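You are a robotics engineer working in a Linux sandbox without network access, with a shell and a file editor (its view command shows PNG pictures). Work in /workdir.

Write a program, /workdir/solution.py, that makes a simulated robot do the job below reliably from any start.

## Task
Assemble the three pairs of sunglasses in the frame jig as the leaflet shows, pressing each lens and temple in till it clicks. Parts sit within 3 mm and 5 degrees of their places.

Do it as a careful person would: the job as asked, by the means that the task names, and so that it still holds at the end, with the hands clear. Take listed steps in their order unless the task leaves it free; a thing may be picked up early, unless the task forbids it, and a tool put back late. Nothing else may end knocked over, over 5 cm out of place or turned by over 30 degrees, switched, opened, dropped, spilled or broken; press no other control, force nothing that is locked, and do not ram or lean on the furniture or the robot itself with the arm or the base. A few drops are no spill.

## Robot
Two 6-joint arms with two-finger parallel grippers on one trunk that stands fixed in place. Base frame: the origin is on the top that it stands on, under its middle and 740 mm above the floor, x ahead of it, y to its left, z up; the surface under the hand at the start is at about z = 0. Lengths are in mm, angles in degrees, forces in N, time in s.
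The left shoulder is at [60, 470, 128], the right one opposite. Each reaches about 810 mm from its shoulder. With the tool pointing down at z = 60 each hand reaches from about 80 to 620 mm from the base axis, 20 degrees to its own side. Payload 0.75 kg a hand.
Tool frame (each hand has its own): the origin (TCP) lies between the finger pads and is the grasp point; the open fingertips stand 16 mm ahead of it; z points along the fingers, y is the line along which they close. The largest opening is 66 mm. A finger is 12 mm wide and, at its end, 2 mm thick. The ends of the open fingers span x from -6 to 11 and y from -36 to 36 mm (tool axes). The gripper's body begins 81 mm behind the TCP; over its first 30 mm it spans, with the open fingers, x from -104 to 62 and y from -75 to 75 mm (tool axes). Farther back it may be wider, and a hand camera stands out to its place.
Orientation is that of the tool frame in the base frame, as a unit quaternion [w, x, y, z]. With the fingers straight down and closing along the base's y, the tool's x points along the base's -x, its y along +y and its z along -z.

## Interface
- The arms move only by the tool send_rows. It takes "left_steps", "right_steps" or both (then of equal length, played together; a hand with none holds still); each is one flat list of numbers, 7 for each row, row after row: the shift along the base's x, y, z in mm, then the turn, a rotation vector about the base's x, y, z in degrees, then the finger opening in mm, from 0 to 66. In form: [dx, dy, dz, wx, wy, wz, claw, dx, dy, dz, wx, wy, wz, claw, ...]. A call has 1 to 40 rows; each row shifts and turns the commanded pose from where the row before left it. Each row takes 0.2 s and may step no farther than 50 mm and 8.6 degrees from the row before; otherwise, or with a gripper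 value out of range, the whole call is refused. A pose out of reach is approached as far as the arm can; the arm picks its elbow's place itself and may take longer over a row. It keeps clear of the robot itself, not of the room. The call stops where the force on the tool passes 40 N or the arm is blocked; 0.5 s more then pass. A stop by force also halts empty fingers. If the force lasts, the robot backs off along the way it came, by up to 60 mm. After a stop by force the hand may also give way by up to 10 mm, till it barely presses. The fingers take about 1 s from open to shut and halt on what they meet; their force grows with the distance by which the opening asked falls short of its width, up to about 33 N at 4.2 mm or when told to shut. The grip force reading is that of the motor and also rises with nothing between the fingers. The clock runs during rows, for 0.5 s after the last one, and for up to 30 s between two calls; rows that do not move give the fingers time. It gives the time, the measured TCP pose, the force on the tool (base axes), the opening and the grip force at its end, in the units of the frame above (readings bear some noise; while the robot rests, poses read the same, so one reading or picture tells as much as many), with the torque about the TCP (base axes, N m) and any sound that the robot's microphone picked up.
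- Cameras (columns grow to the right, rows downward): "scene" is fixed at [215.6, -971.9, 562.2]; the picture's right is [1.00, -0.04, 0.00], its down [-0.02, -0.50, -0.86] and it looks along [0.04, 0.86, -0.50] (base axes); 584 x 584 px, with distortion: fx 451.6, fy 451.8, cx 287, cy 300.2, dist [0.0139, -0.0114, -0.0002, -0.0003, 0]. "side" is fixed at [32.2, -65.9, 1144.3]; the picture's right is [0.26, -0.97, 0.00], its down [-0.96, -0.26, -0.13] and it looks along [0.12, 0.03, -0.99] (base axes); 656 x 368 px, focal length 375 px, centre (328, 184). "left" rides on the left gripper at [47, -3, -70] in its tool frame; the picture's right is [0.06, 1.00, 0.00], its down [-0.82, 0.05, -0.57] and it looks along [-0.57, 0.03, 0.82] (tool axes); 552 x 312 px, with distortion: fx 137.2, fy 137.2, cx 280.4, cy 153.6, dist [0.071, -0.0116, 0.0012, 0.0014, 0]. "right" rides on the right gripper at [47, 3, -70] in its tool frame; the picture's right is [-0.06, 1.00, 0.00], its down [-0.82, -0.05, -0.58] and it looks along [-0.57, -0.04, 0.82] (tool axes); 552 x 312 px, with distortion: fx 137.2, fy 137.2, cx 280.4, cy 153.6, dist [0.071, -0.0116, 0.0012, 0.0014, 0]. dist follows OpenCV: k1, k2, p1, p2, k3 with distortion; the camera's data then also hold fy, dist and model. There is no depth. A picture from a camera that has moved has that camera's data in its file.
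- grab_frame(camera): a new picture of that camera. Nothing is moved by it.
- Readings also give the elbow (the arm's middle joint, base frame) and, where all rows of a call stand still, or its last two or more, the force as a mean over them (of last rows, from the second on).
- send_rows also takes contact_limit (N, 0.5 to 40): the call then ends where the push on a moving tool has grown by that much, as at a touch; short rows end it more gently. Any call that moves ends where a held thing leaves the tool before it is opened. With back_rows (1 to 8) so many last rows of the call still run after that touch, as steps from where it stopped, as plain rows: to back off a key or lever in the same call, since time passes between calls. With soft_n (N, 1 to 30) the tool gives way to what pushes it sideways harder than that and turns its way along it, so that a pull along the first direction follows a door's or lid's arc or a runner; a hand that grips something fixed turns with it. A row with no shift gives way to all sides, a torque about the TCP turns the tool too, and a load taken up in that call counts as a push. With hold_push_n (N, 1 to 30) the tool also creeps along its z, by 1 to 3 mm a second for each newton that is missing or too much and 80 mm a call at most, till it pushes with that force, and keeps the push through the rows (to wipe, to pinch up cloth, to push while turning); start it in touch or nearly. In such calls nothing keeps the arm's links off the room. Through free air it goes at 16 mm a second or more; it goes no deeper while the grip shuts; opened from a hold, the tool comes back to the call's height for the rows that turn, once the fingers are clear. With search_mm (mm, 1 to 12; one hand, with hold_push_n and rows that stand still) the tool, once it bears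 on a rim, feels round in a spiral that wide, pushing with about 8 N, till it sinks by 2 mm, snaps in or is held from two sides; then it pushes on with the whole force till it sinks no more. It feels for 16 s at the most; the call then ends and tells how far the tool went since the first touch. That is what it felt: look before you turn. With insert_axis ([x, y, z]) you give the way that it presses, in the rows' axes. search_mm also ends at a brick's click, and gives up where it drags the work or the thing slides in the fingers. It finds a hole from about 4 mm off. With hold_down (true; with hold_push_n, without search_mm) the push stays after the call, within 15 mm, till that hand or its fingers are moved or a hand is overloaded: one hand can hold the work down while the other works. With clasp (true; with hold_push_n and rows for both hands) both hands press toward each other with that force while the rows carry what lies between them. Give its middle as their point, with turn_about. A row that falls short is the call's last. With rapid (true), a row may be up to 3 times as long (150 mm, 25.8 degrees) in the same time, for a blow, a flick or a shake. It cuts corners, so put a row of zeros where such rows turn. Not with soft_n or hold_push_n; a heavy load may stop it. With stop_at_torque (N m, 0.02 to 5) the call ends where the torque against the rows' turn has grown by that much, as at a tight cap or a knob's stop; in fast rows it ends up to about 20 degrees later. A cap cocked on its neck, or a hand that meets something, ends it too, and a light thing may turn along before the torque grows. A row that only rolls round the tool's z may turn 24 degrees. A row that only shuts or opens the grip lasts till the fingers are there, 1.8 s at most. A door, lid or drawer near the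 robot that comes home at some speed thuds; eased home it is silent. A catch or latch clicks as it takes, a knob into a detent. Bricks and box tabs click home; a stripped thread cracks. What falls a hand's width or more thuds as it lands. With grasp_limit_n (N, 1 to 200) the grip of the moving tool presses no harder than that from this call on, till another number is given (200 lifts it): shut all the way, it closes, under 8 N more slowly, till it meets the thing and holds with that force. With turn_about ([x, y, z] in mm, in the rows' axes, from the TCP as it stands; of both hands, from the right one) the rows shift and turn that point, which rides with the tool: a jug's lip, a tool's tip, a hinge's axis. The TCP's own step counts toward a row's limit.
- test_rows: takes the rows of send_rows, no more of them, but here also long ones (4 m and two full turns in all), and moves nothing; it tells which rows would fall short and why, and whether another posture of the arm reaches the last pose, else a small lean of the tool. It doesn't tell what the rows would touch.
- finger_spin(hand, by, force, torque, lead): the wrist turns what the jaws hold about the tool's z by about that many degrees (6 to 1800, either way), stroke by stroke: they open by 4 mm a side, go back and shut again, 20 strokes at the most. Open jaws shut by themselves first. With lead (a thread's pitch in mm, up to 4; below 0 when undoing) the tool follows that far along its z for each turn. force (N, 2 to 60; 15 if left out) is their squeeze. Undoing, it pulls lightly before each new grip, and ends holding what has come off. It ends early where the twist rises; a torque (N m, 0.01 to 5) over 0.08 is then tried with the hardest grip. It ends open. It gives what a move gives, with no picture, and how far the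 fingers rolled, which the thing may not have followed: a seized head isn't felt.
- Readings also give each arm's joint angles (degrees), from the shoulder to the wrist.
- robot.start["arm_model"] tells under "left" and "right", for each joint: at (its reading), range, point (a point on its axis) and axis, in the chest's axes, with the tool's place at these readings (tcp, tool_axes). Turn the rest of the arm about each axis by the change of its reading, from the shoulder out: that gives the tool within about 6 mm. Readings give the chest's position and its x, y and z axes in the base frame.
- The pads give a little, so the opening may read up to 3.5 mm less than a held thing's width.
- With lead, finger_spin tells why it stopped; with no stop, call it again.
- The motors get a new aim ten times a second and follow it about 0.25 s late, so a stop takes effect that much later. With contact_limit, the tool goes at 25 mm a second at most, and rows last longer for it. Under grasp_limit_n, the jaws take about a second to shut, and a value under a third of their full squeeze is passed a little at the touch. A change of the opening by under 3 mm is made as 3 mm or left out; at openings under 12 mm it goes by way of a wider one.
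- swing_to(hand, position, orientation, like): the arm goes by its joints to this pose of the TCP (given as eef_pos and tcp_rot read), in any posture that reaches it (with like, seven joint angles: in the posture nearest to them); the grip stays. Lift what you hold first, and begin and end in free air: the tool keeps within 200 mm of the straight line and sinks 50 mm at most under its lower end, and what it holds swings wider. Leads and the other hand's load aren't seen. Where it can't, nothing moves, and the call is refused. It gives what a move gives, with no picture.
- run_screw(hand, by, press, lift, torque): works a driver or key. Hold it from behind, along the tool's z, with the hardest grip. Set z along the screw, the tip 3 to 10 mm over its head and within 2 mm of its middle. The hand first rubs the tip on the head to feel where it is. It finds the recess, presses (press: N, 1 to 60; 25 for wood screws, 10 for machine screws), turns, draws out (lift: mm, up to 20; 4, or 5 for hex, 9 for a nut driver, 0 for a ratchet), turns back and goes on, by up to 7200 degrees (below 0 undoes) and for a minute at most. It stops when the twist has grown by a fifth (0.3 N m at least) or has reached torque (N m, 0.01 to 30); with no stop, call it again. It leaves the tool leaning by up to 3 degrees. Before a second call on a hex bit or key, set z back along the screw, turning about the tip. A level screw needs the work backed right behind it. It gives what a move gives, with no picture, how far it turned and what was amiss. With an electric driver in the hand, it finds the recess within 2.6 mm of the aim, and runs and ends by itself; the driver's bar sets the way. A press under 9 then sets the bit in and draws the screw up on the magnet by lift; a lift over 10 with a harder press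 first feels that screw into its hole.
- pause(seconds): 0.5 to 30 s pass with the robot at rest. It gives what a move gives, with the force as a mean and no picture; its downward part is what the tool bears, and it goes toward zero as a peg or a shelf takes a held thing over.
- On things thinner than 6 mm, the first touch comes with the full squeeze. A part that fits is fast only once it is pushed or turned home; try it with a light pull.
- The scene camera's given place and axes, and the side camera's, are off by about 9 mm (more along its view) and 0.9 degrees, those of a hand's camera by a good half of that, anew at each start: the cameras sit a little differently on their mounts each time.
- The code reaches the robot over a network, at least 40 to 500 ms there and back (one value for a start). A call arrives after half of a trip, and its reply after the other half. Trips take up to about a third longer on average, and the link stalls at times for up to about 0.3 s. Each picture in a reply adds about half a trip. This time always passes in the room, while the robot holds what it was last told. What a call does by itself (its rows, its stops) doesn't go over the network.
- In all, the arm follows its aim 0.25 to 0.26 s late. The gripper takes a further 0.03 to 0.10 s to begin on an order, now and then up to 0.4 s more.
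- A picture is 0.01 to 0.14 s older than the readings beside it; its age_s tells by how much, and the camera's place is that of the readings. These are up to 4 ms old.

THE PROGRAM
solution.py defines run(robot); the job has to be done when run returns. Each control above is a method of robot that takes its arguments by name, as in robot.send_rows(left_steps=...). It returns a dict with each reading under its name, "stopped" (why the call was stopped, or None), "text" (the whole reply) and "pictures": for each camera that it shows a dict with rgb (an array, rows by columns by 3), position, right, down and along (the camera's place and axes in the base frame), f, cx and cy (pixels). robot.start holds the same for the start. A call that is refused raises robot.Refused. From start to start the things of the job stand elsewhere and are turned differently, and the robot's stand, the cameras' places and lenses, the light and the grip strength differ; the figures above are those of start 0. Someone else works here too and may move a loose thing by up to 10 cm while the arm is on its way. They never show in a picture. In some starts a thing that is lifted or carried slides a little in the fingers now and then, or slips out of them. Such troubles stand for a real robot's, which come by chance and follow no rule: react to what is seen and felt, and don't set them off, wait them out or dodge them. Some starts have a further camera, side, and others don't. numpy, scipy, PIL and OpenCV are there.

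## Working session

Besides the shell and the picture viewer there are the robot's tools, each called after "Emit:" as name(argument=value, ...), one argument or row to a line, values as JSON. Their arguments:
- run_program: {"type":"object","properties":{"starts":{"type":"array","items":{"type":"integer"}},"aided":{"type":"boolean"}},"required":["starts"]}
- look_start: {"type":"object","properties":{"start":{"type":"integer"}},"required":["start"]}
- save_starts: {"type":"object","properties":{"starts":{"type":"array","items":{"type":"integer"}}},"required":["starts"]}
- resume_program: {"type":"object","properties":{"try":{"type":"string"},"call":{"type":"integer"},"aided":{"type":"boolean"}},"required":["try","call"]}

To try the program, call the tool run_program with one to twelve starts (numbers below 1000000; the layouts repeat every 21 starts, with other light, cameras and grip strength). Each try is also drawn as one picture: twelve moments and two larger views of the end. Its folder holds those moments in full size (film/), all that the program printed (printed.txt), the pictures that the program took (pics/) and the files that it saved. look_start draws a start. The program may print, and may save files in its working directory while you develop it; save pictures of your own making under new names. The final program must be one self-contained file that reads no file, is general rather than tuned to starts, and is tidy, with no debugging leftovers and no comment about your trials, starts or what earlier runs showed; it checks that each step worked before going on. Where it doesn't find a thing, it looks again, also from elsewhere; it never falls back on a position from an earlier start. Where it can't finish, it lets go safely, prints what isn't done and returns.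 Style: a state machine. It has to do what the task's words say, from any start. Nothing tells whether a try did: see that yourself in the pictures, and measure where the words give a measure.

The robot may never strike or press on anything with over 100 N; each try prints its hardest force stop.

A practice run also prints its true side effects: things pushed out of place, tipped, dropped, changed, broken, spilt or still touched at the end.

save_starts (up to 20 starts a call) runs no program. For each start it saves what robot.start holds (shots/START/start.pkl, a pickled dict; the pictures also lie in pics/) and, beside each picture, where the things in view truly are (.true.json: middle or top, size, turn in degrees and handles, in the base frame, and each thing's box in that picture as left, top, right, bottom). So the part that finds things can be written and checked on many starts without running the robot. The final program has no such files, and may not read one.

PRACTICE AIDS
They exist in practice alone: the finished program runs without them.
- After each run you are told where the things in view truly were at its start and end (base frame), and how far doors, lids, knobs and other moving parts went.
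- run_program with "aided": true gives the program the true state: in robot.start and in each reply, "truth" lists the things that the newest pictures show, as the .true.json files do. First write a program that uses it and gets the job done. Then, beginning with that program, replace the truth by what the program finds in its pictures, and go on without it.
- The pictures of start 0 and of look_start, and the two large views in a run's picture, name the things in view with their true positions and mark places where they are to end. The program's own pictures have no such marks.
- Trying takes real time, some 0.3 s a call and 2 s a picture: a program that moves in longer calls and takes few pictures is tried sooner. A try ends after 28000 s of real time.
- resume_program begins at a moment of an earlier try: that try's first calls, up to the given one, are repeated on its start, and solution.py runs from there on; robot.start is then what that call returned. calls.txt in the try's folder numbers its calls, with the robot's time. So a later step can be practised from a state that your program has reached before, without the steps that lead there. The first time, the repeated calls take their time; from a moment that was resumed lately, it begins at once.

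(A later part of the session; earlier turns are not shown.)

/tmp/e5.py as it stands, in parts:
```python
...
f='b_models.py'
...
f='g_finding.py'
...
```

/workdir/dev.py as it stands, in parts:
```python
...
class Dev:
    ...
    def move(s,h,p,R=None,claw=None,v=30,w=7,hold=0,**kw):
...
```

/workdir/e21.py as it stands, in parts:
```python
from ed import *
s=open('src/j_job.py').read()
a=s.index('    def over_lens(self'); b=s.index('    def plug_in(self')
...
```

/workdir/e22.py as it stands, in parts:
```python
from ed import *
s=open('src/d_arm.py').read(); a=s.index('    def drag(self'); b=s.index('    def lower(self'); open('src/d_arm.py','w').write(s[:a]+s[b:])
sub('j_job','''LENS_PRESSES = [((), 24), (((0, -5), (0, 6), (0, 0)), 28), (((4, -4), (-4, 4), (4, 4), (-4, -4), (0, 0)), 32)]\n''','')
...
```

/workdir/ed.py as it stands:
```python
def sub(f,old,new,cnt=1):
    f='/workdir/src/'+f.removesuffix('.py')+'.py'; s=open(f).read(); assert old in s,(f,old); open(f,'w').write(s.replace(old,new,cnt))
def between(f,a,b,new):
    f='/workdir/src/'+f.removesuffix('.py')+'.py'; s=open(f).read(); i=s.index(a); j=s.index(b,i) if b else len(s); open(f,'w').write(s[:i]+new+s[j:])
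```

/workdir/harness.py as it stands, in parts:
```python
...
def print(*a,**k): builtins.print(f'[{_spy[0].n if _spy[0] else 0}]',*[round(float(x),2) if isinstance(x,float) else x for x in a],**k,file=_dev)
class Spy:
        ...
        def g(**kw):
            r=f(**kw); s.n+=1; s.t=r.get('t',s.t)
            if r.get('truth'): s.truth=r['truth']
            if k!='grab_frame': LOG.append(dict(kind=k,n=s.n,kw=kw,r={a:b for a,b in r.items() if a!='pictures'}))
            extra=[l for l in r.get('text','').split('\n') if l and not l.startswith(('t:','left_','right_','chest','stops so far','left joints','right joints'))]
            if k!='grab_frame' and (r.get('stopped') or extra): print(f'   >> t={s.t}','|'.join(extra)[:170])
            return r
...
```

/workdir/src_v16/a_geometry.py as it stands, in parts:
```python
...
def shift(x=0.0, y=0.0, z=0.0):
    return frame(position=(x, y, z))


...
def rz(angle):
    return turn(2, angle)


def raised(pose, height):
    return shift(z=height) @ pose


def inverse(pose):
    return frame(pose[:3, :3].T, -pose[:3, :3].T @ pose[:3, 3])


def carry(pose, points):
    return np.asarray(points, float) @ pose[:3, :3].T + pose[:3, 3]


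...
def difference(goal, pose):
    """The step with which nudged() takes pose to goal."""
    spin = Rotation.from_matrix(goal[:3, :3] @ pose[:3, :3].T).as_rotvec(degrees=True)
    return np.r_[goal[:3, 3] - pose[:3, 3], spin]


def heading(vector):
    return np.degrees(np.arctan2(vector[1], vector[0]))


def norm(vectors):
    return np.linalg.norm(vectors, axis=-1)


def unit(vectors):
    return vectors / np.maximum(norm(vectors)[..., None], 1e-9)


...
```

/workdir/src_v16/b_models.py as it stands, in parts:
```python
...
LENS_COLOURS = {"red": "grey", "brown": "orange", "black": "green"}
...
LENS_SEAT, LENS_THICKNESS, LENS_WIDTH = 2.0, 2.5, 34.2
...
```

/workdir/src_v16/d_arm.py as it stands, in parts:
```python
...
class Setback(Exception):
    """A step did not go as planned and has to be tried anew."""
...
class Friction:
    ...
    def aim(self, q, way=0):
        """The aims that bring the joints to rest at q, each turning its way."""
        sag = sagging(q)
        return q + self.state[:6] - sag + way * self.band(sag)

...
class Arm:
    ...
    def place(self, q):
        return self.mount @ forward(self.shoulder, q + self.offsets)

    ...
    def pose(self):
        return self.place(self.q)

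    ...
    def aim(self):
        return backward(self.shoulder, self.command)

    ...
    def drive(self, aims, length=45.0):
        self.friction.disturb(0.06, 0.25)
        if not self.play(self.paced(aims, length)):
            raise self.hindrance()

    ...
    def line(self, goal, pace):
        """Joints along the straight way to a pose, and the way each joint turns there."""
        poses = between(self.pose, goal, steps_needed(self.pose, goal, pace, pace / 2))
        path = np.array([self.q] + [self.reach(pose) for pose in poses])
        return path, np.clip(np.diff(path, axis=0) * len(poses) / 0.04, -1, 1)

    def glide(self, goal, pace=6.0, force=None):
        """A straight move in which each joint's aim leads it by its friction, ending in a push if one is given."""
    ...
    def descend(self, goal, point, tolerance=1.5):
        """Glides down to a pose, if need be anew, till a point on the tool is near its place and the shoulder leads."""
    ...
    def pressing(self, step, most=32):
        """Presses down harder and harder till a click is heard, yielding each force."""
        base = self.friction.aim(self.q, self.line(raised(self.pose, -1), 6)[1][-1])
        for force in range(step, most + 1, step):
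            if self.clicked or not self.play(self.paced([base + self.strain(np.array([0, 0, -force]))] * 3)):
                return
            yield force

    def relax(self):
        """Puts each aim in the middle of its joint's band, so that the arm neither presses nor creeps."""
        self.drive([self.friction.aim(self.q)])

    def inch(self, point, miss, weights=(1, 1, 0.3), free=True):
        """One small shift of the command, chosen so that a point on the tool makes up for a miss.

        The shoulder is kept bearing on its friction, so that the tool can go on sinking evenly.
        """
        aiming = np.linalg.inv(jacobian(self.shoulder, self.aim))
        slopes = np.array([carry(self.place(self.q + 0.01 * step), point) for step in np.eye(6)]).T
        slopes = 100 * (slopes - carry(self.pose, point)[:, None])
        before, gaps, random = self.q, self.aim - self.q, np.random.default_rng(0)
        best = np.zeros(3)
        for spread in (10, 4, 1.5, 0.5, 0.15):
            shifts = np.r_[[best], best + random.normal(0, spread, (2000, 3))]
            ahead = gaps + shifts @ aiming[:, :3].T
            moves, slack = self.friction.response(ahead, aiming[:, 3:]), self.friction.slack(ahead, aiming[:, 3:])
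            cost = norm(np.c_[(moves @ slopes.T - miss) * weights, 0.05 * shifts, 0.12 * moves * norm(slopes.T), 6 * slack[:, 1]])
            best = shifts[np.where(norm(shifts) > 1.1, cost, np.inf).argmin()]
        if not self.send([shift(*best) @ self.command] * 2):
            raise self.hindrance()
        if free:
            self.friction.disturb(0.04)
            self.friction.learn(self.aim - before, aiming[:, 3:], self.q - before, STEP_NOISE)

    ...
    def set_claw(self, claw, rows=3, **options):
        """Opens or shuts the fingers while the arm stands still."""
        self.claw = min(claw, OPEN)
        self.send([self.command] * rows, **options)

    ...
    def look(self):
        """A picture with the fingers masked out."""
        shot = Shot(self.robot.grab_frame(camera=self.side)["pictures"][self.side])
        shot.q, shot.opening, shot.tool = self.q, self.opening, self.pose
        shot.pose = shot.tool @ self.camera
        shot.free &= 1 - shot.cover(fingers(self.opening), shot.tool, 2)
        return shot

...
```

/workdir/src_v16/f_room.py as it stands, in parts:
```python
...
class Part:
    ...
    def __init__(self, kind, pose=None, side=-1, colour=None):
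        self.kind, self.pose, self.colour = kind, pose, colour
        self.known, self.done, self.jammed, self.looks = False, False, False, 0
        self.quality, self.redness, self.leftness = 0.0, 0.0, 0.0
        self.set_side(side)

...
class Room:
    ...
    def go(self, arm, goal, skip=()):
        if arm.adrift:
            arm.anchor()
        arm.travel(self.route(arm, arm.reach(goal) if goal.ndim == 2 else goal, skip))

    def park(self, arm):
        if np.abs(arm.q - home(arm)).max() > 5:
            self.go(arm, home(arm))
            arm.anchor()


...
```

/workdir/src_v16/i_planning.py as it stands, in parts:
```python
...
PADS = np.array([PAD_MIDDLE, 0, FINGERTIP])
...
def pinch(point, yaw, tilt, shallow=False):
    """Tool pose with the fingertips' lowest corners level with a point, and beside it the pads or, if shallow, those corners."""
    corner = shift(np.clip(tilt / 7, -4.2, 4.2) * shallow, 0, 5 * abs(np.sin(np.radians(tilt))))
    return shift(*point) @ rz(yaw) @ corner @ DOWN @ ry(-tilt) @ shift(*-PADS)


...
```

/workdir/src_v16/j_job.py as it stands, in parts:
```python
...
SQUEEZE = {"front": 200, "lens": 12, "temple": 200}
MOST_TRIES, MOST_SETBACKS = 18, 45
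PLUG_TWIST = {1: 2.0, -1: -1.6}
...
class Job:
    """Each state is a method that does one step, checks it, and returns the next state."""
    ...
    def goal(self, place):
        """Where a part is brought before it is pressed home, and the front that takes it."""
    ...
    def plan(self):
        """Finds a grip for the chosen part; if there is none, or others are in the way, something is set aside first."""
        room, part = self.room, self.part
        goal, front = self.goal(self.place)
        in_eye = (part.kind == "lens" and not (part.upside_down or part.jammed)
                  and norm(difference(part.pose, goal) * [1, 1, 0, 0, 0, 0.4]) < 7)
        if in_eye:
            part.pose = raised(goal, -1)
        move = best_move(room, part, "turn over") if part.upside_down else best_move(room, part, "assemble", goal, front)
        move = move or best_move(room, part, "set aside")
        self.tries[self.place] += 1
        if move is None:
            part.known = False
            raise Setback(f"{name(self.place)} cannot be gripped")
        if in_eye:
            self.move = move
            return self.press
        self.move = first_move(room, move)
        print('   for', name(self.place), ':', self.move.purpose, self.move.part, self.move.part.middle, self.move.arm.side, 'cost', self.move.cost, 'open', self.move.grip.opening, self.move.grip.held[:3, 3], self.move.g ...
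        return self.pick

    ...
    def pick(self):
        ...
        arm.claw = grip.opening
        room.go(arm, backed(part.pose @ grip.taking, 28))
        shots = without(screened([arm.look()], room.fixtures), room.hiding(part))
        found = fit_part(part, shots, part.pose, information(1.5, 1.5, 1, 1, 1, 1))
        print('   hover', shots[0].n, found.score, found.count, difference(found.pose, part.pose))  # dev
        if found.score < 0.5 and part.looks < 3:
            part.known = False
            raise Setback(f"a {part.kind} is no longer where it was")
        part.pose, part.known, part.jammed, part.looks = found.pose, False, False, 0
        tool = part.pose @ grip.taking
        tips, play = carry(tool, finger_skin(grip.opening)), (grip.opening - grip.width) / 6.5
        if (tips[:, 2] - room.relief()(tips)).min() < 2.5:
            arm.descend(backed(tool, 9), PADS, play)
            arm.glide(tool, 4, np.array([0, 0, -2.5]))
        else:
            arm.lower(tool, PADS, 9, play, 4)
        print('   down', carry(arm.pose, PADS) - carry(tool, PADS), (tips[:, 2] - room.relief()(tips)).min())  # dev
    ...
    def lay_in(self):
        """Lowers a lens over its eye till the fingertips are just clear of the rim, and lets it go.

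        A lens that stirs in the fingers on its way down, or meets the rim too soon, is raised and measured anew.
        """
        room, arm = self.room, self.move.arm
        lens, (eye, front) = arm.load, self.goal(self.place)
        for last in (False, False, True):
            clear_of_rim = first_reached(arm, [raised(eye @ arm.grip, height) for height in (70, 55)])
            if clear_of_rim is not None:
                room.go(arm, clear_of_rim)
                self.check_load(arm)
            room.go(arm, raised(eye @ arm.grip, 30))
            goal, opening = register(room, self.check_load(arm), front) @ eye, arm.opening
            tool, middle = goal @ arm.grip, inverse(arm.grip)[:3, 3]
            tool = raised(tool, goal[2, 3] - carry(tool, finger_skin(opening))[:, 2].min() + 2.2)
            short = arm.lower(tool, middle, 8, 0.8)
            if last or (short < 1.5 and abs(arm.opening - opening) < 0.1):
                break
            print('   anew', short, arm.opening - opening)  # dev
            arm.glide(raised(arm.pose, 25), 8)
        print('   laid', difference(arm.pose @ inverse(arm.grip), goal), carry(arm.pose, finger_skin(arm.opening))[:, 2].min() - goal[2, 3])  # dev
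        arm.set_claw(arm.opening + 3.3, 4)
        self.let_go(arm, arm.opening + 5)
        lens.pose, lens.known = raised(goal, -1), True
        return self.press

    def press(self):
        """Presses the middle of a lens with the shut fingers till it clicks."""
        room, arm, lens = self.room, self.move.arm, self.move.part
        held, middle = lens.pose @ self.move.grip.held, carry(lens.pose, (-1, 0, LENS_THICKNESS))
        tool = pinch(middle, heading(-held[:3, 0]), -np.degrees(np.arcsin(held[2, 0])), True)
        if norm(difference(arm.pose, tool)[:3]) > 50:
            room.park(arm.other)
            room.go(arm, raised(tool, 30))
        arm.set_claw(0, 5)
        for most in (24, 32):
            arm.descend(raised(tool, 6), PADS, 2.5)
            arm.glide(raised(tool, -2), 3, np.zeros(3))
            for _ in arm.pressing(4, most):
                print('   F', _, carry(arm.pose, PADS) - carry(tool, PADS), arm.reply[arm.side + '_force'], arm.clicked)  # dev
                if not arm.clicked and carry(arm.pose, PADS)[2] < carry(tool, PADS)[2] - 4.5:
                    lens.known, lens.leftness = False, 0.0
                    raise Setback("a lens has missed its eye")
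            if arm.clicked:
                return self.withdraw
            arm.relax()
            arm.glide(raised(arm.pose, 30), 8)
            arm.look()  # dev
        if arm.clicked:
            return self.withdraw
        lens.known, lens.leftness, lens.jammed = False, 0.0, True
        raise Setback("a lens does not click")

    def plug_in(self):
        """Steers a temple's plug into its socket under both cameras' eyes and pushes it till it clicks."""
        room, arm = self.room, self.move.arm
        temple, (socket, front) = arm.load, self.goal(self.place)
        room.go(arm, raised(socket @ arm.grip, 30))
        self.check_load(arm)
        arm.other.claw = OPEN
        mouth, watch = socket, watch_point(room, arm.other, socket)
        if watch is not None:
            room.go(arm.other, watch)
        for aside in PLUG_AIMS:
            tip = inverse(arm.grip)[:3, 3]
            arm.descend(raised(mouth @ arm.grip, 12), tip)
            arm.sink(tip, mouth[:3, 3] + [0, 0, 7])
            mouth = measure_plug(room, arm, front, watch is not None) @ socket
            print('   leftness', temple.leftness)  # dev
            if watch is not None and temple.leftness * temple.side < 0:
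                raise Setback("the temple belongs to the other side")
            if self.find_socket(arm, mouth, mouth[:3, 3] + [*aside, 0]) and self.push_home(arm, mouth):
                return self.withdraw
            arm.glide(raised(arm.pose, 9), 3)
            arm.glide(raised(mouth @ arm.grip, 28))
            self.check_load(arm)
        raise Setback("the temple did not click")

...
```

```bash
cd /workdir; cat > e26.py <<'E'
from ed import *
J='src/j_job.py'; A='src/d_arm.py'; R='src/f_room.py'
sub(R,"self.known, self.done, self.jammed, self.looks = False, False, False, 0","self.known, self.done, self.refusals, self.looks = False, False, 0, 0")
sub(J,"not (part.upside_down or part.jammed)","not part.upside_down and part.refusals < MOST_REFUSALS")
sub(J,"part.pose, part.known, part.jammed, part.looks = found.pose, False, False, 0","part.pose, part.known, part.refusals, part.looks = found.pose, False, 0, 0")
sub(J,"MOST_TRIES, MOST_SETBACKS = 18, 45","MOST_TRIES, MOST_SETBACKS, MOST_REFUSALS = 18, 45, 3\nFEELERS, LEVEL = np.array([(0, 13, 0), (9, 0, 0), (0, -13, 0), (-9, 0, 0)]), 0.055")
sub(J,"""            self.move = move
            return self.press""","""            self.move = move
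            return self.ease_in""")
between(J,"        lens.pose, lens.known = raised(goal, -1), True\n","    def plug_in(self):",'''        lens.pose, lens.known = raised(goal, -1), True
        return self.ease_in

    def on_lens(self):
        """Tool pose with the shut fingertips on the middle of the lens in hand, if that lies level in its eye."""
        lens = self.move.part
        held, middle = lens.pose @ self.move.grip.held, carry(lens.pose, (-1, 0, LENS_THICKNESS))
        return pinch(middle, heading(-held[:3, 0]), -np.degrees(np.arcsin(held[2, 0])), True)

    def ease_in(self):
        """Feels whether a lens lies level in its eye; if it does not, strokes it in from its high side."""
        room, arm, tool = self.room, self.move.arm, self.on_lens()
        if norm(difference(arm.pose, tool)[:3]) > 50:
            room.park(arm.other)
            room.go(arm, raised(tool, 30))
        arm.set_claw(0, 5)
        for force in (5, 6, 7):
            spots = np.array([arm.feel(shift(*step) @ raised(tool, -1)) for step in FEELERS])
            slope = np.linalg.lstsq(np.c_[spots[:, :2], np.ones(len(spots))], spots[:, 2], rcond=None)[0] * [1, 1, 0]
            print('   felt', slope * 100, spots[:, 2] - carry(tool, PADS)[2], self.peek())  # dev
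            if norm(slope) < LEVEL:
                break
            arm.stroke(shift(*unit(slope) * [9, 15, 0]) @ tool, -8 * unit(slope), force)
            print('   stroked', self.peek())  # dev
        return self.press

    def press(self):
        """Presses the middle of a lens with the shut fingers till it clicks."""
        arm, lens, tool = self.move.arm, self.move.part, self.on_lens()
        arm.descend(raised(tool, 6), PADS, 2.5)
        arm.glide(raised(tool, -2), 3, np.zeros(3))
        for _ in arm.pressing(4, 32 if lens.refusals else 24):
            print('   F', _, carry(arm.pose, PADS) - carry(tool, PADS), arm.reply[arm.side + '_force'], arm.clicked)  # dev
            if not arm.clicked and carry(arm.pose, PADS)[2] < carry(tool, PADS)[2] - 4.5:
                lens.known, lens.leftness = False, 0.0
                raise Setback("a lens has missed its eye")
        if not arm.clicked:
            arm.lift_off(20)
        if arm.clicked:
            return self.withdraw
        lens.refusals += 1
        print('   refused', self.peek())  # dev
        if lens.refusals < MOST_REFUSALS:
            return self.ease_in
        lens.known, lens.leftness = False, 0.0
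        raise Setback("a lens does not click")

''')
sub(A,'''    def inch(self, point''','''    def lift_off(self, height):
        self.relax()
        self.glide(raised(self.pose, height), 8)

    def touch(self, goal, force):
        """Sets the fingertips down at a pose with a light push."""
        self.descend(raised(goal, 8), PADS, 2.5)
        self.glide(goal, 3, np.array([0, 0, -force]))

    def feel(self, goal):
        """Where the fingertips meet what lies at a pose."""
        self.touch(goal, 3)
        spot = carry(self.pose, PADS)
        self.lift_off(18)
        return spot

    def stroke(self, goal, step, force):
        """Sets the fingertips down at a pose and draws them a step along."""
        self.touch(goal, force)
        path, ways = self.line(shift(*step) @ raised(self.pose, -1.5), 1.5)
        strain = self.strain(force * (0.5 * unit(step) - [0, 0, 1]))
        aims = [self.friction.aim(q, way) + strain for q, way in zip(path, [ways[0], *ways])]
        self.drive(aims + aims[-1:])
        self.lift_off(18)

    def inch(self, point''')
E
python e26.py; cat ed.py; cat p_run.py; grep -n "truth" harness.py
```

```text
def sub(f,old,new,cnt=1):
    f='/workdir/src/'+f.removesuffix('.py')+'.py'; s=open(f).read(); assert old in s,(f,old); open(f,'w').write(s.replace(old,new,cnt))
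def between(f,a,b,new):
    f='/workdir/src/'+f.removesuffix('.py')+'.py'; s=open(f).read(); i=s.index(a); j=s.index(b,i) if b else len(s); open(f,'w').write(s[:i]+new+s[j:])
import glob
def snapshot(robot,obj):
    n=LOG[-1]['n'] if LOG else robot.n; a=obj.room.arms
    pickle.dump(dict(n=n,obj=to_plain(obj)),open(f'snap_{n}.pkl','wb'))
    builtins.print(n,robot.t,*a[0].reply['left_eef_pos'],*a[1].reply['right_eef_pos'],file=open('snaps.txt','a'))
def find_snap(robot):
    k=os.getcwd().split('_')[-1]; best=None
    for f in sorted(glob.glob(f'/workdir/runs/*_{k}/snaps.txt')):
        for l in open(f):
            v=list(map(float,l.split())); d=abs(v[1]-robot.start['t'])/3+norm(np.array(v[2:])-(list(robot.start['left_eef_pos'])+list(robot.start['right_eef_pos'])))
            if best is None or d<=best[0]: best=d,f.replace('snaps.txt',f'snap_{int(v[0])}.pkl')
    return best
def run(robot):
  robot=Spy(robot)
  try:
    if robot.start.get('t',0)<1: job=Job(robot); state=job.prepare
    else:
        d,f=find_snap(robot)
        if os.path.exists('/workdir/snap.txt'): f=open('/workdir/snap.txt').read().strip()
        s=pickle.load(open(f,'rb')); robot.n=s['n']; job=from_plain(s['obj'],robot); print('resume',f,d); state=job.choose
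        for p in job.room.parts: p.set_side(p.side)
        for (kind,c,side),p in job.filled.items():
            if kind=='lens': F=job.filled['front',c,0]; F.model=Model(F.model.pieces+[p.model.pieces[0]+[0,side*EYE_CENTRE,LENS_SEAT]])
        for a in job.room.arms: a.note(robot.start)
    if os.path.exists('/workdir/hook.py'): exec(open('/workdir/hook.py').read(),globals(),dict(job=job,robot=robot))
    (globals().get('EXPERIMENT') or job.run)(state)
    builtins.print('filled',len(job.filled),'setbacks',len(job.setbacks),'t',robot.t)
  except Exception: print(traceback.format_exc()); builtins.print('CRASH')
  finally: dump()
8:    def __init__(s,robot,n=0): s.r=robot; s.start=robot.start; s.Refused=robot.Refused; s.n=n; s.truth=robot.start.get('truth'); s.t=robot.start.get('t',0); _spy[0]=s
13:            if r.get('truth'): s.truth=r['truth']
24:    pickle.dump(dict(side=self.side,shot=pack(shot),truth=self.robot.truth),open(f'shot_{shot.n}.pkl','wb')); return shotTraceback (most recent call last):
  File "/workdir/e26.py", line 3, in <module>
    sub(R,"self.known, self.done, self.jammed, self.looks = False, False, False, 0","self.known, self.done, self.refusals, self.looks = False, False, 0, 0")
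    ~~~^^^^^^^^^^^^^^^^^^^^^^^^^^^^^^^^^^^^^^^^^^^^^^^^^^^^^^^^^^^^^^^^^^^^^^^^^^^^^^^^^^^^^^^^^^^^^^^^^^^^^^^^^^^^^^^^^^^^^^^^^^^^^^^^^^^^^^^^^^^^^^^^^^^^^
  File "/workdir/ed.py", line 2, in sub
    f='/workdir/src/'+f.removesuffix('.py')+'.py'; s=open(f).read(); assert old in s,(f,old); open(f,'w').write(s.replace(old,new,cnt))
                                                     ~~~~^^^
FileNotFoundError: [Errno 2] No such file or directory: '/workdir/src/src/f_room.py'
```

```bash
cd /workdir; sed -i "s#J='src/j_job.py'; A='src/d_arm.py'; R='src/f_room.py'#J='j_job'; A='d_arm'; R='f_room'#" e26.py; python e26.py
cat >> p_run.py <<'E'
def _peek(self):
    if not self.robot.truth: return ''
    n=self.move.arm.look().n; T={t['name']:t for t in self.robot.truth}; _,c,s=self.place
    try: l=T[f"{LENS_COLOURS[c]} {['','left','right'][s]}-hand lens"]; f=T[c+' sunglass front']
    except KeyError: return 'unseen'
    return f"TRUE {c} {s} shot {n} off {np.round(np.subtract(l['centre'],f['centre'])-[-0.8,34.6*s,0],1).tolist()} tilt {l['tilt']} yaw {l['yaw']+90}"
Job.peek=_peek
E
cat > hook_feel.py <<'E'
globals()['MOST_SETBACKS']=12
def _inj(job=job):
    k=int(os.getcwd().split('start')[-1]); rnd=np.random.default_rng(k); plain=globals()['register']; done={}
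    OFF=[(0,4,0),(0,-4,0),(3.5,0,0),(-3,3,5),(1,-5,-5),(0,3,0),(-3.5,0,0),(2,4,0),(0,0,0),(3,-3,0)]
    order=rnd.permutation(len(OFF))
    def register(room,shot,front):
        step=plain(room,shot,front)
        if job.place[0]=='lens' and job.tries[job.place]<2:
            x,y,a=OFF[order[done.setdefault(job.place,len(done))]]; g=job.goal(job.place)[0]
            print('INJECT offset',x,y,a); job.step=step
            return step@g@shift(x,y*job.place[2])@rz(a)@inverse(g)
        job.step=step
        return step
    globals()['register']=register
    op=Job.open_places
    Job.open_places=lambda self:[p for p in op(self) if p[0]!='temple']
    lay=Job.lay_in
    def lay_in(self):
        nxt=lay(self); self.move.part.pose=raised(self.step@self.goal(self.place)[0],-1)
        print('LAID',self.peek())
        if (k+len(done))%3==0 and self.tries[self.place]<2:
            print('PRESSFIRST'); self.move.arm.set_claw(0,5); return self.press
        return nxt
    Job.lay_in=lay_in
_inj()
E
cp hook_feel.py hook.py; python mk.py; ls snap.txt 2>/dev/null
```

```text
(no output)
```

Emit:
run_program(
  starts=[235,236,237,238,239,240,241,242,243,244],
  aided=true,
)

```text
start 235: the program ran to its end; ended at 1246 s after 793 calls; force stops 0; side effects: none; picture: runs/062_start235/film.png
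truly, at the start (base frame, mm): black sunglass front middle [331.0, 19.0, 18.0], turned -156.0 degrees; brown sunglass front middle [352.0, 169.0, 23.0], turned 139.0 degrees; red sunglass front middle [112.0, 248.0, 15.0], turned 152.0 degrees; green left-hand lens middle [430.0, -143.0, 25.0], turned -90.0 degrees; green right-hand lens middle [430.0, -217.0, 25.0], turned -90.0 degrees; orange left-hand lens middle [278.0, -143.0, 25.0], turned -90.0 degrees; orange right-hand lens middle [278.0, -217.0, 25.0], turned -90.0 degrees; grey left-hand lens middle [354.0, -143.0, 25.0], turned -90.0 degrees; grey right-hand lens middle [354.0, -217.0, 25.0], turned -90.0 degrees; black left-hand plug-in temple middle [547.0, -368.0, 4.0], turned 100.0 degrees; black right-hand plug-in temple middle [346.0, -448.0, 3.0], turned -85.0 degrees; brown left-hand plug-in temple middle [129.0, -111.0, 4.0], turned -60.0 degrees; brown right-hand plug-in temple middle [209.0, -317.0, 3.0], turned -45.0 degrees; red left-hand plug-in temple middle [111.0, -290.0, 4.0], turned 72.0 degrees; red right-hand plug-in temple middle [192.0, -365.0, 3.0], turned 150.0 degrees; lens rest middle [355.0, -180.0, 12.0], turned -90.0 degrees
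truly, at the end (base frame, mm): black sunglass front middle [276.0, 21.0, 18.0], turned -90.0 degrees; brown sunglass front middle [356.0, 21.0, 18.0], turned -90.0 degrees; red sunglass front middle [436.0, 20.0, 18.0], turned -90.0 degrees; green left-hand lens middle [275.0, 55.0, 15.0], turned -90.0 degrees; green right-hand lens middle [275.0, -14.0, 15.0], turned -90.0 degrees; orange left-hand lens middle [355.0, 55.0, 15.0], turned -90.0 degrees; orange right-hand lens middle [355.0, -14.0, 15.0], turned -90.0 degrees; grey left-hand lens middle [435.0, 55.0, 15.0], turned -90.0 degrees; grey right-hand lens middle [435.0, -14.0, 15.0], turned -90.0 degrees; black left-hand plug-in temple middle [547.0, -368.0, 4.0], turned 100.0 degrees; black right-hand plug-in temple middle [346.0, -448.0, 3.0], turned -85.0 degrees; brown left-hand plug-in temple middle [129.0, -111.0, 4.0], turned -60.0 degrees; brown right-hand plug-in temple middle [209.0, -317.0, 3.0], turned -45.0 degrees; red left-hand plug-in temple middle [111.0, -290.0, 4.0], turned 72.0 degrees; red right-hand plug-in temple middle [192.0, -365.0, 3.0], turned 150.0 degrees; new felt wheel middle [305.0, 540.0, 10.0], turned -90.0 degrees
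filled 9 setbacks 1 t 1246.3

start 236: the program ran to its end; ended at 1429 s after 760 calls; force stops 4, the hardest at 40 N; side effects: none; picture: runs/062_start236/film.png
truly, at the start (base frame, mm): black sunglass front middle [331.0, 372.0, 19.0], turned 114.0 degrees; brown sunglass front middle [182.0, 87.0, 13.0], turned -161.0 degrees; red sunglass front middle [235.0, 339.0, 21.0], turned 125.0 degrees; green left-hand lens middle [427.0, -148.0, 25.0], turned -90.0 degrees; green right-hand lens middle [427.0, -221.0, 25.0], turned -90.0 degrees; orange left-hand lens middle [275.0, -148.0, 25.0], turned -90.0 degrees; orange right-hand lens middle [275.0, -222.0, 25.0], turned -90.0 degrees; grey left-hand lens middle [351.0, -148.0, 25.0], turned -90.0 degrees; grey right-hand lens middle [351.0, -221.0, 25.0], turned -90.0 degrees; black left-hand plug-in temple middle [568.0, -267.0, 4.0], turned -78.0 degrees; black right-hand plug-in temple middle [268.0, -391.0, 3.0], turned 67.0 degrees; brown left-hand plug-in temple middle [195.0, -121.0, 4.0], turned -38.0 degrees; brown right-hand plug-in temple middle [477.0, -401.0, 3.0], turned -112.0 degrees; red left-hand plug-in temple middle [105.0, -278.0, 4.0], turned -89.0 degrees; red right-hand plug-in temple middle [278.0, -445.0, 5.0], turned 122.0 degrees; lens rest middle [352.0, -185.0, 12.0], turned -90.0 degrees
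truly, at the end (base frame, mm): black sunglass front middle [275.0, 21.0, 18.0], turned -90.0 degrees; brown sunglass front middle [355.0, 20.0, 18.0], turned -90.0 degrees; red sunglass front middle [435.0, 20.0, 18.0], turned -90.0 degrees; green left-hand lens middle [274.0, 55.0, 15.0], turned -90.0 degrees; green right-hand lens middle [274.0, -14.0, 15.0], turned -90.0 degrees; orange left-hand lens middle [354.0, 54.0, 15.0], turned -90.0 degrees; orange right-hand lens middle [354.0, -15.0, 15.0], turned -90.0 degrees; grey left-hand lens middle [434.0, 54.0, 15.0], turned -90.0 degrees; grey right-hand lens middle [434.0, -15.0, 15.0], turned -90.0 degrees; black left-hand plug-in temple middle [568.0, -267.0, 4.0], turned -78.0 degrees; black right-hand plug-in temple middle [268.0, -391.0, 3.0], turned 67.0 degrees; brown left-hand plug-in temple middle [195.0, -121.0, 4.0], turned -38.0 degrees; brown right-hand plug-in temple middle [477.0, -401.0, 3.0], turned -112.0 degrees; red left-hand plug-in temple middle [105.0, -278.0, 4.0], turned -89.0 degrees; red right-hand plug-in temple middle [278.0, -445.0, 5.0], turned 122.0 degrees; temple holder middle [375.0, -322.0, 17.0], turned -90.0 degrees
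filled 9 setbacks 3 t 1428.6

start 237: the program ran to its end; ended at 1158 s after 703 calls; force stops 0; side effects: none; picture: runs/062_start237/film.png
truly, at the start (base frame, mm): black sunglass front middle [376.0, 14.0, 18.0], turned 58.0 degrees; brown sunglass front middle [363.0, 322.0, 23.0], turned 101.0 degrees; red sunglass front middle [202.0, 273.0, 6.0], turned 121.0 degrees; green left-hand lens middle [430.0, -143.0, 25.0], turned -90.0 degrees; green right-hand lens middle [430.0, -217.0, 25.0], turned -90.0 degrees; orange left-hand lens middle [278.0, -143.0, 25.0], turned -90.0 degrees; orange right-hand lens middle [278.0, -217.0, 25.0], turned -90.0 degrees; grey left-hand lens middle [354.0, -143.0, 25.0], turned -90.0 degrees; grey right-hand lens middle [354.0, -217.0, 25.0], turned -90.0 degrees; black left-hand plug-in temple middle [170.0, -191.0, 4.0], turned 175.0 degrees; black right-hand plug-in temple middle [454.0, -418.0, 3.0], turned -148.0 degrees; brown left-hand plug-in temple middle [282.0, -417.0, 5.0], turned 9.0 degrees; brown right-hand plug-in temple middle [520.0, -269.0, 2.0], turned 30.0 degrees; red left-hand plug-in temple middle [539.0, -265.0, 5.0], turned -29.0 degrees; red right-hand plug-in temple middle [205.0, -348.0, 5.0], turned 64.0 degrees; temple holder middle [375.0, -322.0, 17.0], turned -90.0 degrees
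truly, at the end (base frame, mm): black sunglass front middle [275.0, 19.0, 18.0], turned -90.0 degrees; brown sunglass front middle [356.0, 20.0, 18.0], turned -90.0 degrees; red sunglass front middle [435.0, 19.0, 18.0], turned -90.0 degrees; green left-hand lens middle [274.0, 54.0, 15.0], turned -91.0 degrees; green right-hand lens middle [274.0, -15.0, 15.0], turned -90.0 degrees; orange left-hand lens middle [355.0, 55.0, 15.0], turned -90.0 degrees; orange right-hand lens middle [355.0, -14.0, 15.0], turned -90.0 degrees; grey left-hand lens middle [434.0, 54.0, 15.0], turned -90.0 degrees; grey right-hand lens middle [434.0, -15.0, 15.0], turned -90.0 degrees; black left-hand plug-in temple middle [170.0, -191.0, 4.0], turned 175.0 degrees; black right-hand plug-in temple middle [454.0, -418.0, 3.0], turned -148.0 degrees; brown left-hand plug-in temple middle [282.0, -417.0, 5.0], turned 9.0 degrees; brown right-hand plug-in temple middle [520.0, -269.0, 2.0], turned 30.0 degrees; red left-hand plug-in temple middle [539.0, -265.0, 5.0], turned -30.0 degrees; red right-hand plug-in temple middle [205.0, -348.0, 5.0], turned 64.0 degrees; temple holder middle [375.0, -322.0, 17.0], turned -90.0 degrees
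filled 9 setbacks 0 t 1157.7

start 238: the program ran to its end; ended at 2955 s after 1523 calls; force stops 5, the hardest at 40 N; side effects: none; picture: runs/062_start238/film.png
truly, at the start (base frame, mm): black sunglass front middle [320.0, 26.0, 18.0], turned 41.0 degrees; brown sunglass front middle [430.0, 201.0, 24.0], turned 114.0 degrees; red sunglass front middle [208.0, 217.0, 15.0], turned -30.0 degrees; green left-hand lens middle [419.0, -127.0, 25.0], turned -90.0 degrees; green right-hand lens middle [419.0, -201.0, 25.0], turned -90.0 degrees; orange left-hand lens middle [267.0, -127.0, 25.0], turned -90.0 degrees; orange right-hand lens middle [267.0, -201.0, 25.0], turned -90.0 degrees; grey left-hand lens middle [343.0, -127.0, 25.0], turned -90.0 degrees; grey right-hand lens middle [343.0, -201.0, 25.0], turned -90.0 degrees; black left-hand plug-in temple middle [515.0, -259.0, 4.0], turned 166.0 degrees; black right-hand plug-in temple middle [436.0, -417.0, 3.0], turned 38.0 degrees; brown left-hand plug-in temple middle [195.0, -76.0, 8.0], turned -58.0 degrees; brown right-hand plug-in temple middle [541.0, -322.0, 4.0], turned 177.0 degrees; red left-hand plug-in temple middle [212.0, -417.0, 4.0], turned -175.0 degrees; red right-hand plug-in temple middle [113.0, -227.0, 3.0], turned 2.0 degrees; temple holder middle [375.0, -322.0, 17.0], turned -90.0 degrees
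truly, at the end (base frame, mm): black sunglass front middle [275.0, 19.0, 18.0], turned -90.0 degrees; brown sunglass front middle [356.0, 20.0, 18.0], turned -90.0 degrees; red sunglass front middle [435.0, 20.0, 18.0], turned -90.0 degrees; green left-hand lens middle [274.0, 54.0, 15.0], turned -90.0 degrees; green right-hand lens middle [274.0, -15.0, 15.0], turned -90.0 degrees; orange left-hand lens middle [355.0, 54.0, 15.0], turned -90.0 degrees; orange right-hand lens middle [355.0, -15.0, 15.0], turned -89.0 degrees; grey left-hand lens middle [434.0, 55.0, 15.0], turned -90.0 degrees; grey right-hand lens middle [434.0, -15.0, 15.0], turned -90.0 degrees; black left-hand plug-in temple middle [515.0, -259.0, 4.0], turned 166.0 degrees; black right-hand plug-in temple middle [436.0, -417.0, 3.0], turned 38.0 degrees; brown left-hand plug-in temple middle [195.0, -76.0, 8.0], turned -56.0 degrees; brown right-hand plug-in temple middle [541.0, -322.0, 4.0], turned 177.0 degrees; red left-hand plug-in temple middle [212.0, -417.0, 4.0], turned -175.0 degrees; red right-hand plug-in temple middle [113.0, -227.0, 3.0], turned 2.0 degrees; temple holder middle [375.0, -322.0, 17.0], turned -90.0 degrees
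filled 9 setbacks 10 t 2955.0

start 239: the program ran to its end; ended at 1143 s after 668 calls; force stops 0; side effects: none; picture: runs/062_start239/film.png
truly, at the start (base frame, mm): black sunglass front middle [202.0, 19.0, 13.0], turned 75.0 degrees; brown sunglass front middle [371.0, 183.0, 12.0], turned 176.0 degrees; red sunglass front middle [397.0, 66.0, 22.0], turned -172.0 degrees; green left-hand lens middle [386.0, -135.0, 25.0], turned -92.0 degrees; green right-hand lens middle [384.0, -209.0, 25.0], turned -92.0 degrees; orange left-hand lens middle [234.0, -131.0, 25.0], turned -92.0 degrees; orange right-hand lens middle [232.0, -204.0, 25.0], turned -92.0 degrees; grey left-hand lens middle [310.0, -133.0, 25.0], turned -92.0 degrees; grey right-hand lens middle [308.0, -207.0, 25.0], turned -92.0 degrees; black left-hand plug-in temple middle [492.0, -336.0, 6.0], turned 115.0 degrees; black right-hand plug-in temple middle [494.0, -269.0, 3.0], turned -15.0 degrees; brown left-hand plug-in temple middle [392.0, -422.0, 4.0], turned -105.0 degrees; brown right-hand plug-in temple middle [366.0, -308.0, 38.0], turned 53.0 degrees; red left-hand plug-in temple middle [199.0, -368.0, 4.0], turned 27.0 degrees; red right-hand plug-in temple middle [456.0, -367.0, 2.0], turned 159.0 degrees; lens rest middle [309.0, -170.0, 12.0], turned -92.0 degrees
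truly, at the end (base frame, mm): black sunglass front middle [275.0, 20.0, 18.0], turned -90.0 degrees; brown sunglass front middle [355.0, 21.0, 18.0], turned -90.0 degrees; red sunglass front middle [435.0, 20.0, 18.0], turned -90.0 degrees; green left-hand lens middle [274.0, 55.0, 15.0], turned -90.0 degrees; green right-hand lens middle [274.0, -15.0, 15.0], turned -90.0 degrees; orange left-hand lens middle [354.0, 55.0, 15.0], turned -90.0 degrees; orange right-hand lens middle [354.0, -14.0, 15.0], turned -90.0 degrees; grey left-hand lens middle [434.0, 55.0, 15.0], turned -90.0 degrees; grey right-hand lens middle [434.0, -15.0, 15.0], turned -90.0 degrees; black left-hand plug-in temple middle [492.0, -336.0, 6.0], turned 115.0 degrees; black right-hand plug-in temple middle [494.0, -269.0, 3.0], turned -15.0 degrees; brown left-hand plug-in temple middle [392.0, -422.0, 4.0], turned -105.0 degrees; brown right-hand plug-in temple middle [366.0, -308.0, 38.0], turned 53.0 degrees; red left-hand plug-in temple middle [199.0, -368.0, 4.0], turned 27.0 degrees; red right-hand plug-in temple middle [456.0, -367.0, 2.0], turned 159.0 degrees; temple holder middle [375.0, -322.0, 17.0], turned -90.0 degrees
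filled 9 setbacks 0 t 1143.3

start 240: the program ran to its end; ended at 3845 s after 2439 calls; force stops 11, the hardest at 43 N; side effects: none; picture: runs/062_start240/film.png
truly, at the start (base frame, mm): black sunglass front middle [345.0, 27.0, 18.0], turned -28.0 degrees; brown sunglass front middle [415.0, 268.0, 24.0], turned -101.0 degrees; red sunglass front middle [312.0, 332.0, 24.0], turned -168.0 degrees; green left-hand lens middle [430.0, -143.0, 25.0], turned -90.0 degrees; green right-hand lens middle [430.0, -217.0, 25.0], turned -90.0 degrees; orange left-hand lens middle [278.0, -143.0, 25.0], turned -90.0 degrees; orange right-hand lens middle [278.0, -217.0, 25.0], turned -90.0 degrees; grey left-hand lens middle [354.0, -143.0, 25.0], turned -90.0 degrees; grey right-hand lens middle [354.0, -217.0, 25.0], turned -90.0 degrees; black left-hand plug-in temple middle [568.0, -283.0, 4.0], turned -167.0 degrees; black right-hand plug-in temple middle [512.0, -176.0, 3.0], turned 151.0 degrees; brown left-hand plug-in temple middle [481.0, -72.0, 4.0], turned 144.0 degrees; brown right-hand plug-in temple middle [166.0, -153.0, 3.0], turned 28.0 degrees; red left-hand plug-in temple middle [257.0, -421.0, 4.0], turned -152.0 degrees; red right-hand plug-in temple middle [192.0, -295.0, 3.0], turned 82.0 degrees; temple holder middle [375.0, -322.0, 17.0], turned -90.0 degrees
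truly, at the end (base frame, mm): black sunglass front middle [275.0, 20.0, 18.0], turned -90.0 degrees; brown sunglass front middle [355.0, 20.0, 18.0], turned -90.0 degrees; red sunglass front middle [435.0, 19.0, 18.0], turned -90.0 degrees; green left-hand lens middle [274.0, 57.0, 17.0], turned -90.0 degrees; green right-hand lens middle [274.0, -15.0, 15.0], turned -90.0 degrees; orange left-hand lens middle [354.0, 54.0, 15.0], turned -90.0 degrees; orange right-hand lens middle [355.0, -15.0, 15.0], turned -89.0 degrees; grey left-hand lens middle [434.0, 54.0, 15.0], turned -91.0 degrees; grey right-hand lens middle [434.0, -15.0, 15.0], turned -90.0 degrees; black left-hand plug-in temple middle [568.0, -283.0, 4.0], turned -167.0 degrees; black right-hand plug-in temple middle [512.0, -176.0, 3.0], turned 151.0 degrees; brown left-hand plug-in temple middle [481.0, -72.0, 4.0], turned 144.0 degrees; brown right-hand plug-in temple middle [166.0, -153.0, 3.0], turned 28.0 degrees; red left-hand plug-in temple middle [257.0, -421.0, 4.0], turned -152.0 degrees; red right-hand plug-in temple middle [192.0, -295.0, 3.0], turned 82.0 degrees; temple holder middle [375.0, -322.0, 17.0], turned -90.0 degrees
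filled 8 setbacks 11 t 3845.3

start 241: the program ran to its end; ended at 1219 s after 737 calls; force stops 0; side effects: none; picture: runs/062_start241/film.png
truly, at the start (base frame, mm): black sunglass front middle [283.0, 62.0, 22.0], turned -21.0 degrees; brown sunglass front middle [157.0, 255.0, 15.0], turned -87.0 degrees; red sunglass front middle [254.0, 345.0, 20.0], turned -82.0 degrees; green left-hand lens middle [383.0, -147.0, 25.0], turned -92.0 degrees; green right-hand lens middle [381.0, -221.0, 25.0], turned -92.0 degrees; orange left-hand lens middle [232.0, -143.0, 25.0], turned -92.0 degrees; orange right-hand lens middle [229.0, -216.0, 25.0], turned -92.0 degrees; grey left-hand lens middle [307.0, -145.0, 25.0], turned -92.0 degrees; grey right-hand lens middle [305.0, -218.0, 25.0], turned -92.0 degrees; black left-hand plug-in temple middle [103.0, -279.0, 4.0], turned 178.0 degrees; black right-hand plug-in temple middle [602.0, -292.0, 3.0], turned 10.0 degrees; brown left-hand plug-in temple middle [403.0, -86.0, 10.0], turned 101.0 degrees; brown right-hand plug-in temple middle [499.0, -410.0, 3.0], turned 43.0 degrees; red left-hand plug-in temple middle [304.0, -431.0, 4.0], turned -138.0 degrees; red right-hand plug-in temple middle [319.0, -348.0, 4.0], turned -87.0 degrees; cotton mop middle [415.0, 490.0, 9.0], turned -90.0 degrees
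truly, at the end (base frame, mm): black sunglass front middle [275.0, 20.0, 18.0], turned -90.0 degrees; brown sunglass front middle [356.0, 20.0, 18.0], turned -90.0 degrees; red sunglass front middle [435.0, 20.0, 18.0], turned -90.0 degrees; green left-hand lens middle [274.0, 55.0, 15.0], turned -90.0 degrees; green right-hand lens middle [274.0, -15.0, 15.0], turned -90.0 degrees; orange left-hand lens middle [355.0, 55.0, 15.0], turned -90.0 degrees; orange right-hand lens middle [355.0, -15.0, 15.0], turned -89.0 degrees; grey left-hand lens middle [434.0, 55.0, 15.0], turned -90.0 degrees; grey right-hand lens middle [434.0, -15.0, 15.0], turned -90.0 degrees; black left-hand plug-in temple middle [103.0, -279.0, 4.0], turned 178.0 degrees; black right-hand plug-in temple middle [602.0, -292.0, 3.0], turned 10.0 degrees; brown left-hand plug-in temple middle [403.0, -86.0, 10.0], turned 101.0 degrees; brown right-hand plug-in temple middle [499.0, -410.0, 3.0], turned 43.0 degrees; red left-hand plug-in temple middle [304.0, -431.0, 4.0], turned -138.0 degrees; red right-hand plug-in temple middle [319.0, -348.0, 4.0], turned -87.0 degrees; new felt wheel middle [305.0, 540.0, 10.0], turned -90.0 degrees
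filled 9 setbacks 0 t 1218.9

start 242: the program ran to its end; ended at 2464 s after 1426 calls; force stops 3, the hardest at 41 N; side effects: none; picture: runs/062_start242/film.png
truly, at the start (base frame, mm): black sunglass front middle [134.0, 172.0, 6.0], turned -56.0 degrees; brown sunglass front middle [363.0, 168.0, 18.0], turned -159.0 degrees; red sunglass front middle [358.0, 62.0, 18.0], turned 170.0 degrees; green left-hand lens middle [430.0, -143.0, 25.0], turned -90.0 degrees; green right-hand lens middle [430.0, -217.0, 25.0], turned -90.0 degrees; orange left-hand lens middle [278.0, -143.0, 25.0], turned -90.0 degrees; orange right-hand lens middle [278.0, -217.0, 25.0], turned -90.0 degrees; grey left-hand lens middle [354.0, -143.0, 25.0], turned -90.0 degrees; grey right-hand lens middle [354.0, -217.0, 25.0], turned -90.0 degrees; black left-hand plug-in temple middle [426.0, -393.0, 4.0], turned -100.0 degrees; black right-hand plug-in temple middle [513.0, -407.0, 4.0], turned -129.0 degrees; brown left-hand plug-in temple middle [141.0, -112.0, 4.0], turned -28.0 degrees; brown right-hand plug-in temple middle [142.0, -268.0, 3.0], turned -58.0 degrees; red left-hand plug-in temple middle [326.0, -456.0, 4.0], turned 79.0 degrees; red right-hand plug-in temple middle [486.0, -301.0, 7.0], turned -2.0 degrees; cotton mop middle [415.0, 490.0, 9.0], turned -90.0 degrees
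truly, at the end (base frame, mm): black sunglass front middle [275.0, 21.0, 18.0], turned -90.0 degrees; brown sunglass front middle [390.0, 26.0, 22.0], turned -101.0 degrees; red sunglass front middle [435.0, 20.0, 18.0], turned -90.0 degrees; green left-hand lens middle [274.0, 55.0, 15.0], turned -90.0 degrees; green right-hand lens middle [274.0, -14.0, 15.0], turned -90.0 degrees; orange left-hand lens middle [396.0, 64.0, 21.0], turned -100.0 degrees; orange right-hand lens middle [193.0, -129.0, 2.0], turned -61.0 degrees; grey left-hand lens middle [434.0, 55.0, 15.0], turned -91.0 degrees; grey right-hand lens middle [434.0, -15.0, 15.0], turned -90.0 degrees; black left-hand plug-in temple middle [426.0, -393.0, 4.0], turned -100.0 degrees; black right-hand plug-in temple middle [513.0, -407.0, 4.0], turned -129.0 degrees; brown left-hand plug-in temple middle [141.0, -112.0, 4.0], turned -28.0 degrees; brown right-hand plug-in temple middle [142.0, -268.0, 3.0], turned -58.0 degrees; red left-hand plug-in temple middle [326.0, -456.0, 4.0], turned 79.0 degrees; red right-hand plug-in temple middle [486.0, -301.0, 7.0], turned -2.0 degrees; temple holder middle [375.0, -322.0, 17.0], turned -90.0 degrees
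filled 7 setbacks 12 t 2464.2

start 243: the program ran to its end; ended at 2952 s after 1835 calls; force stops 7, the hardest at 42 N; side effects: none; picture: runs/062_start243/film.png
truly, at the start (base frame, mm): black sunglass front middle [336.0, 223.0, 12.0], turned -175.0 degrees; brown sunglass front middle [459.0, -67.0, 18.0], turned 54.0 degrees; red sunglass front middle [339.0, -4.0, 22.0], turned -79.0 degrees; green left-hand lens middle [430.0, -243.0, 25.0], turned -90.0 degrees; green right-hand lens middle [430.0, -317.0, 25.0], turned -90.0 degrees; orange left-hand lens middle [278.0, -243.0, 25.0], turned -90.0 degrees; orange right-hand lens middle [278.0, -317.0, 25.0], turned -90.0 degrees; grey left-hand lens middle [354.0, -243.0, 25.0], turned -90.0 degrees; grey right-hand lens middle [354.0, -317.0, 25.0], turned -90.0 degrees; black left-hand plug-in temple middle [393.0, -530.0, 4.0], turned -143.0 degrees; black right-hand plug-in temple middle [560.0, -460.0, 3.0], turned -67.0 degrees; brown left-hand plug-in temple middle [247.0, -463.0, 4.0], turned 144.0 degrees; brown right-hand plug-in temple middle [530.0, -333.0, 5.0], turned -61.0 degrees; red left-hand plug-in temple middle [229.0, -161.0, 14.0], turned 89.0 degrees; red right-hand plug-in temple middle [248.0, -382.0, 8.0], turned 118.0 degrees; spacer collar middle [415.0, 470.0, 8.0], turned -90.0 degrees
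truly, at the end (base frame, mm): black sunglass front middle [275.0, -80.0, 18.0], turned -90.0 degrees; brown sunglass front middle [355.0, -80.0, 18.0], turned -90.0 degrees; red sunglass front middle [436.0, -80.0, 18.0], turned -90.0 degrees; green left-hand lens middle [274.0, -45.0, 15.0], turned -90.0 degrees; green right-hand lens middle [274.0, -114.0, 15.0], turned -90.0 degrees; orange left-hand lens middle [354.0, -46.0, 15.0], turned -90.0 degrees; orange right-hand lens middle [354.0, -115.0, 15.0], turned -90.0 degrees; grey left-hand lens middle [435.0, -45.0, 15.0], turned -90.0 degrees; grey right-hand lens middle [435.0, -118.0, 17.0], turned -90.0 degrees; black left-hand plug-in temple middle [393.0, -530.0, 4.0], turned -143.0 degrees; black right-hand plug-in temple middle [560.0, -460.0, 3.0], turned -67.0 degrees; brown left-hand plug-in temple middle [247.0, -463.0, 4.0], turned 144.0 degrees; brown right-hand plug-in temple middle [530.0, -333.0, 5.0], turned -61.0 degrees; red left-hand plug-in temple middle [190.0, -221.0, 3.0], turned 38.0 degrees; red right-hand plug-in temple middle [248.0, -382.0, 8.0], turned 118.0 degrees; new felt wheel middle [305.0, 440.0, 10.0], turned -90.0 degrees
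filled 8 setbacks 12 t 2951.4

start 244: the program ran to its end; ended at 1663 s after 856 calls; force stops 2, the hardest at 40 N; side effects: none; picture: runs/062_start244/film.png
truly, at the start (base frame, mm): black sunglass front middle [475.0, 343.0, 17.0], turned 21.0 degrees; brown sunglass front middle [350.0, 21.0, 18.0], turned 17.0 degrees; red sunglass front middle [261.0, 323.0, 23.0], turned -65.0 degrees; green left-hand lens middle [411.0, -132.0, 25.0], turned -90.0 degrees; green right-hand lens middle [411.0, -206.0, 25.0], turned -90.0 degrees; orange left-hand lens middle [259.0, -132.0, 25.0], turned -90.0 degrees; orange right-hand lens middle [259.0, -205.0, 25.0], turned -90.0 degrees; grey left-hand lens middle [335.0, -132.0, 25.0], turned -90.0 degrees; grey right-hand lens middle [335.0, -206.0, 25.0], turned -90.0 degrees; black left-hand plug-in temple middle [494.0, 22.0, 11.0], turned 15.0 degrees; black right-hand plug-in temple middle [536.0, -304.0, 3.0], turned -149.0 degrees; brown left-hand plug-in temple middle [536.0, -380.0, 6.0], turned 42.0 degrees; brown right-hand plug-in temple middle [517.0, -145.0, 3.0], turned 151.0 degrees; red left-hand plug-in temple middle [372.0, -409.0, 4.0], turned 32.0 degrees; red right-hand plug-in temple middle [309.0, -412.0, 3.0], turned 42.0 degrees; lens rest middle [336.0, -169.0, 12.0], turned -90.0 degrees
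truly, at the end (base frame, mm): black sunglass front middle [276.0, 21.0, 18.0], turned -90.0 degrees; brown sunglass front middle [356.0, 21.0, 18.0], turned -90.0 degrees; red sunglass front middle [435.0, 19.0, 18.0], turned -90.0 degrees; green left-hand lens middle [275.0, 55.0, 15.0], turned -91.0 degrees; green right-hand lens middle [275.0, -14.0, 15.0], turned -90.0 degrees; orange left-hand lens middle [355.0, 55.0, 15.0], turned -89.0 degrees; orange right-hand lens middle [355.0, -14.0, 15.0], turned -90.0 degrees; grey left-hand lens middle [434.0, 54.0, 15.0], turned -90.0 degrees; grey right-hand lens middle [434.0, -15.0, 15.0], turned -90.0 degrees; black left-hand plug-in temple middle [494.0, 22.0, 11.0], turned 15.0 degrees; black right-hand plug-in temple middle [536.0, -304.0, 3.0], turned -149.0 degrees; brown left-hand plug-in temple middle [536.0, -380.0, 6.0], turned 42.0 degrees; brown right-hand plug-in temple middle [517.0, -145.0, 3.0], turned 151.0 degrees; red left-hand plug-in temple middle [372.0, -409.0, 4.0], turned 32.0 degrees; red right-hand plug-in temple middle [309.0, -412.0, 3.0], turned 42.0 degrees; temple holder middle [325.0, -328.0, 17.0], turned -98.0 degrees
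filled 9 setbacks 1 t 1663.1
```

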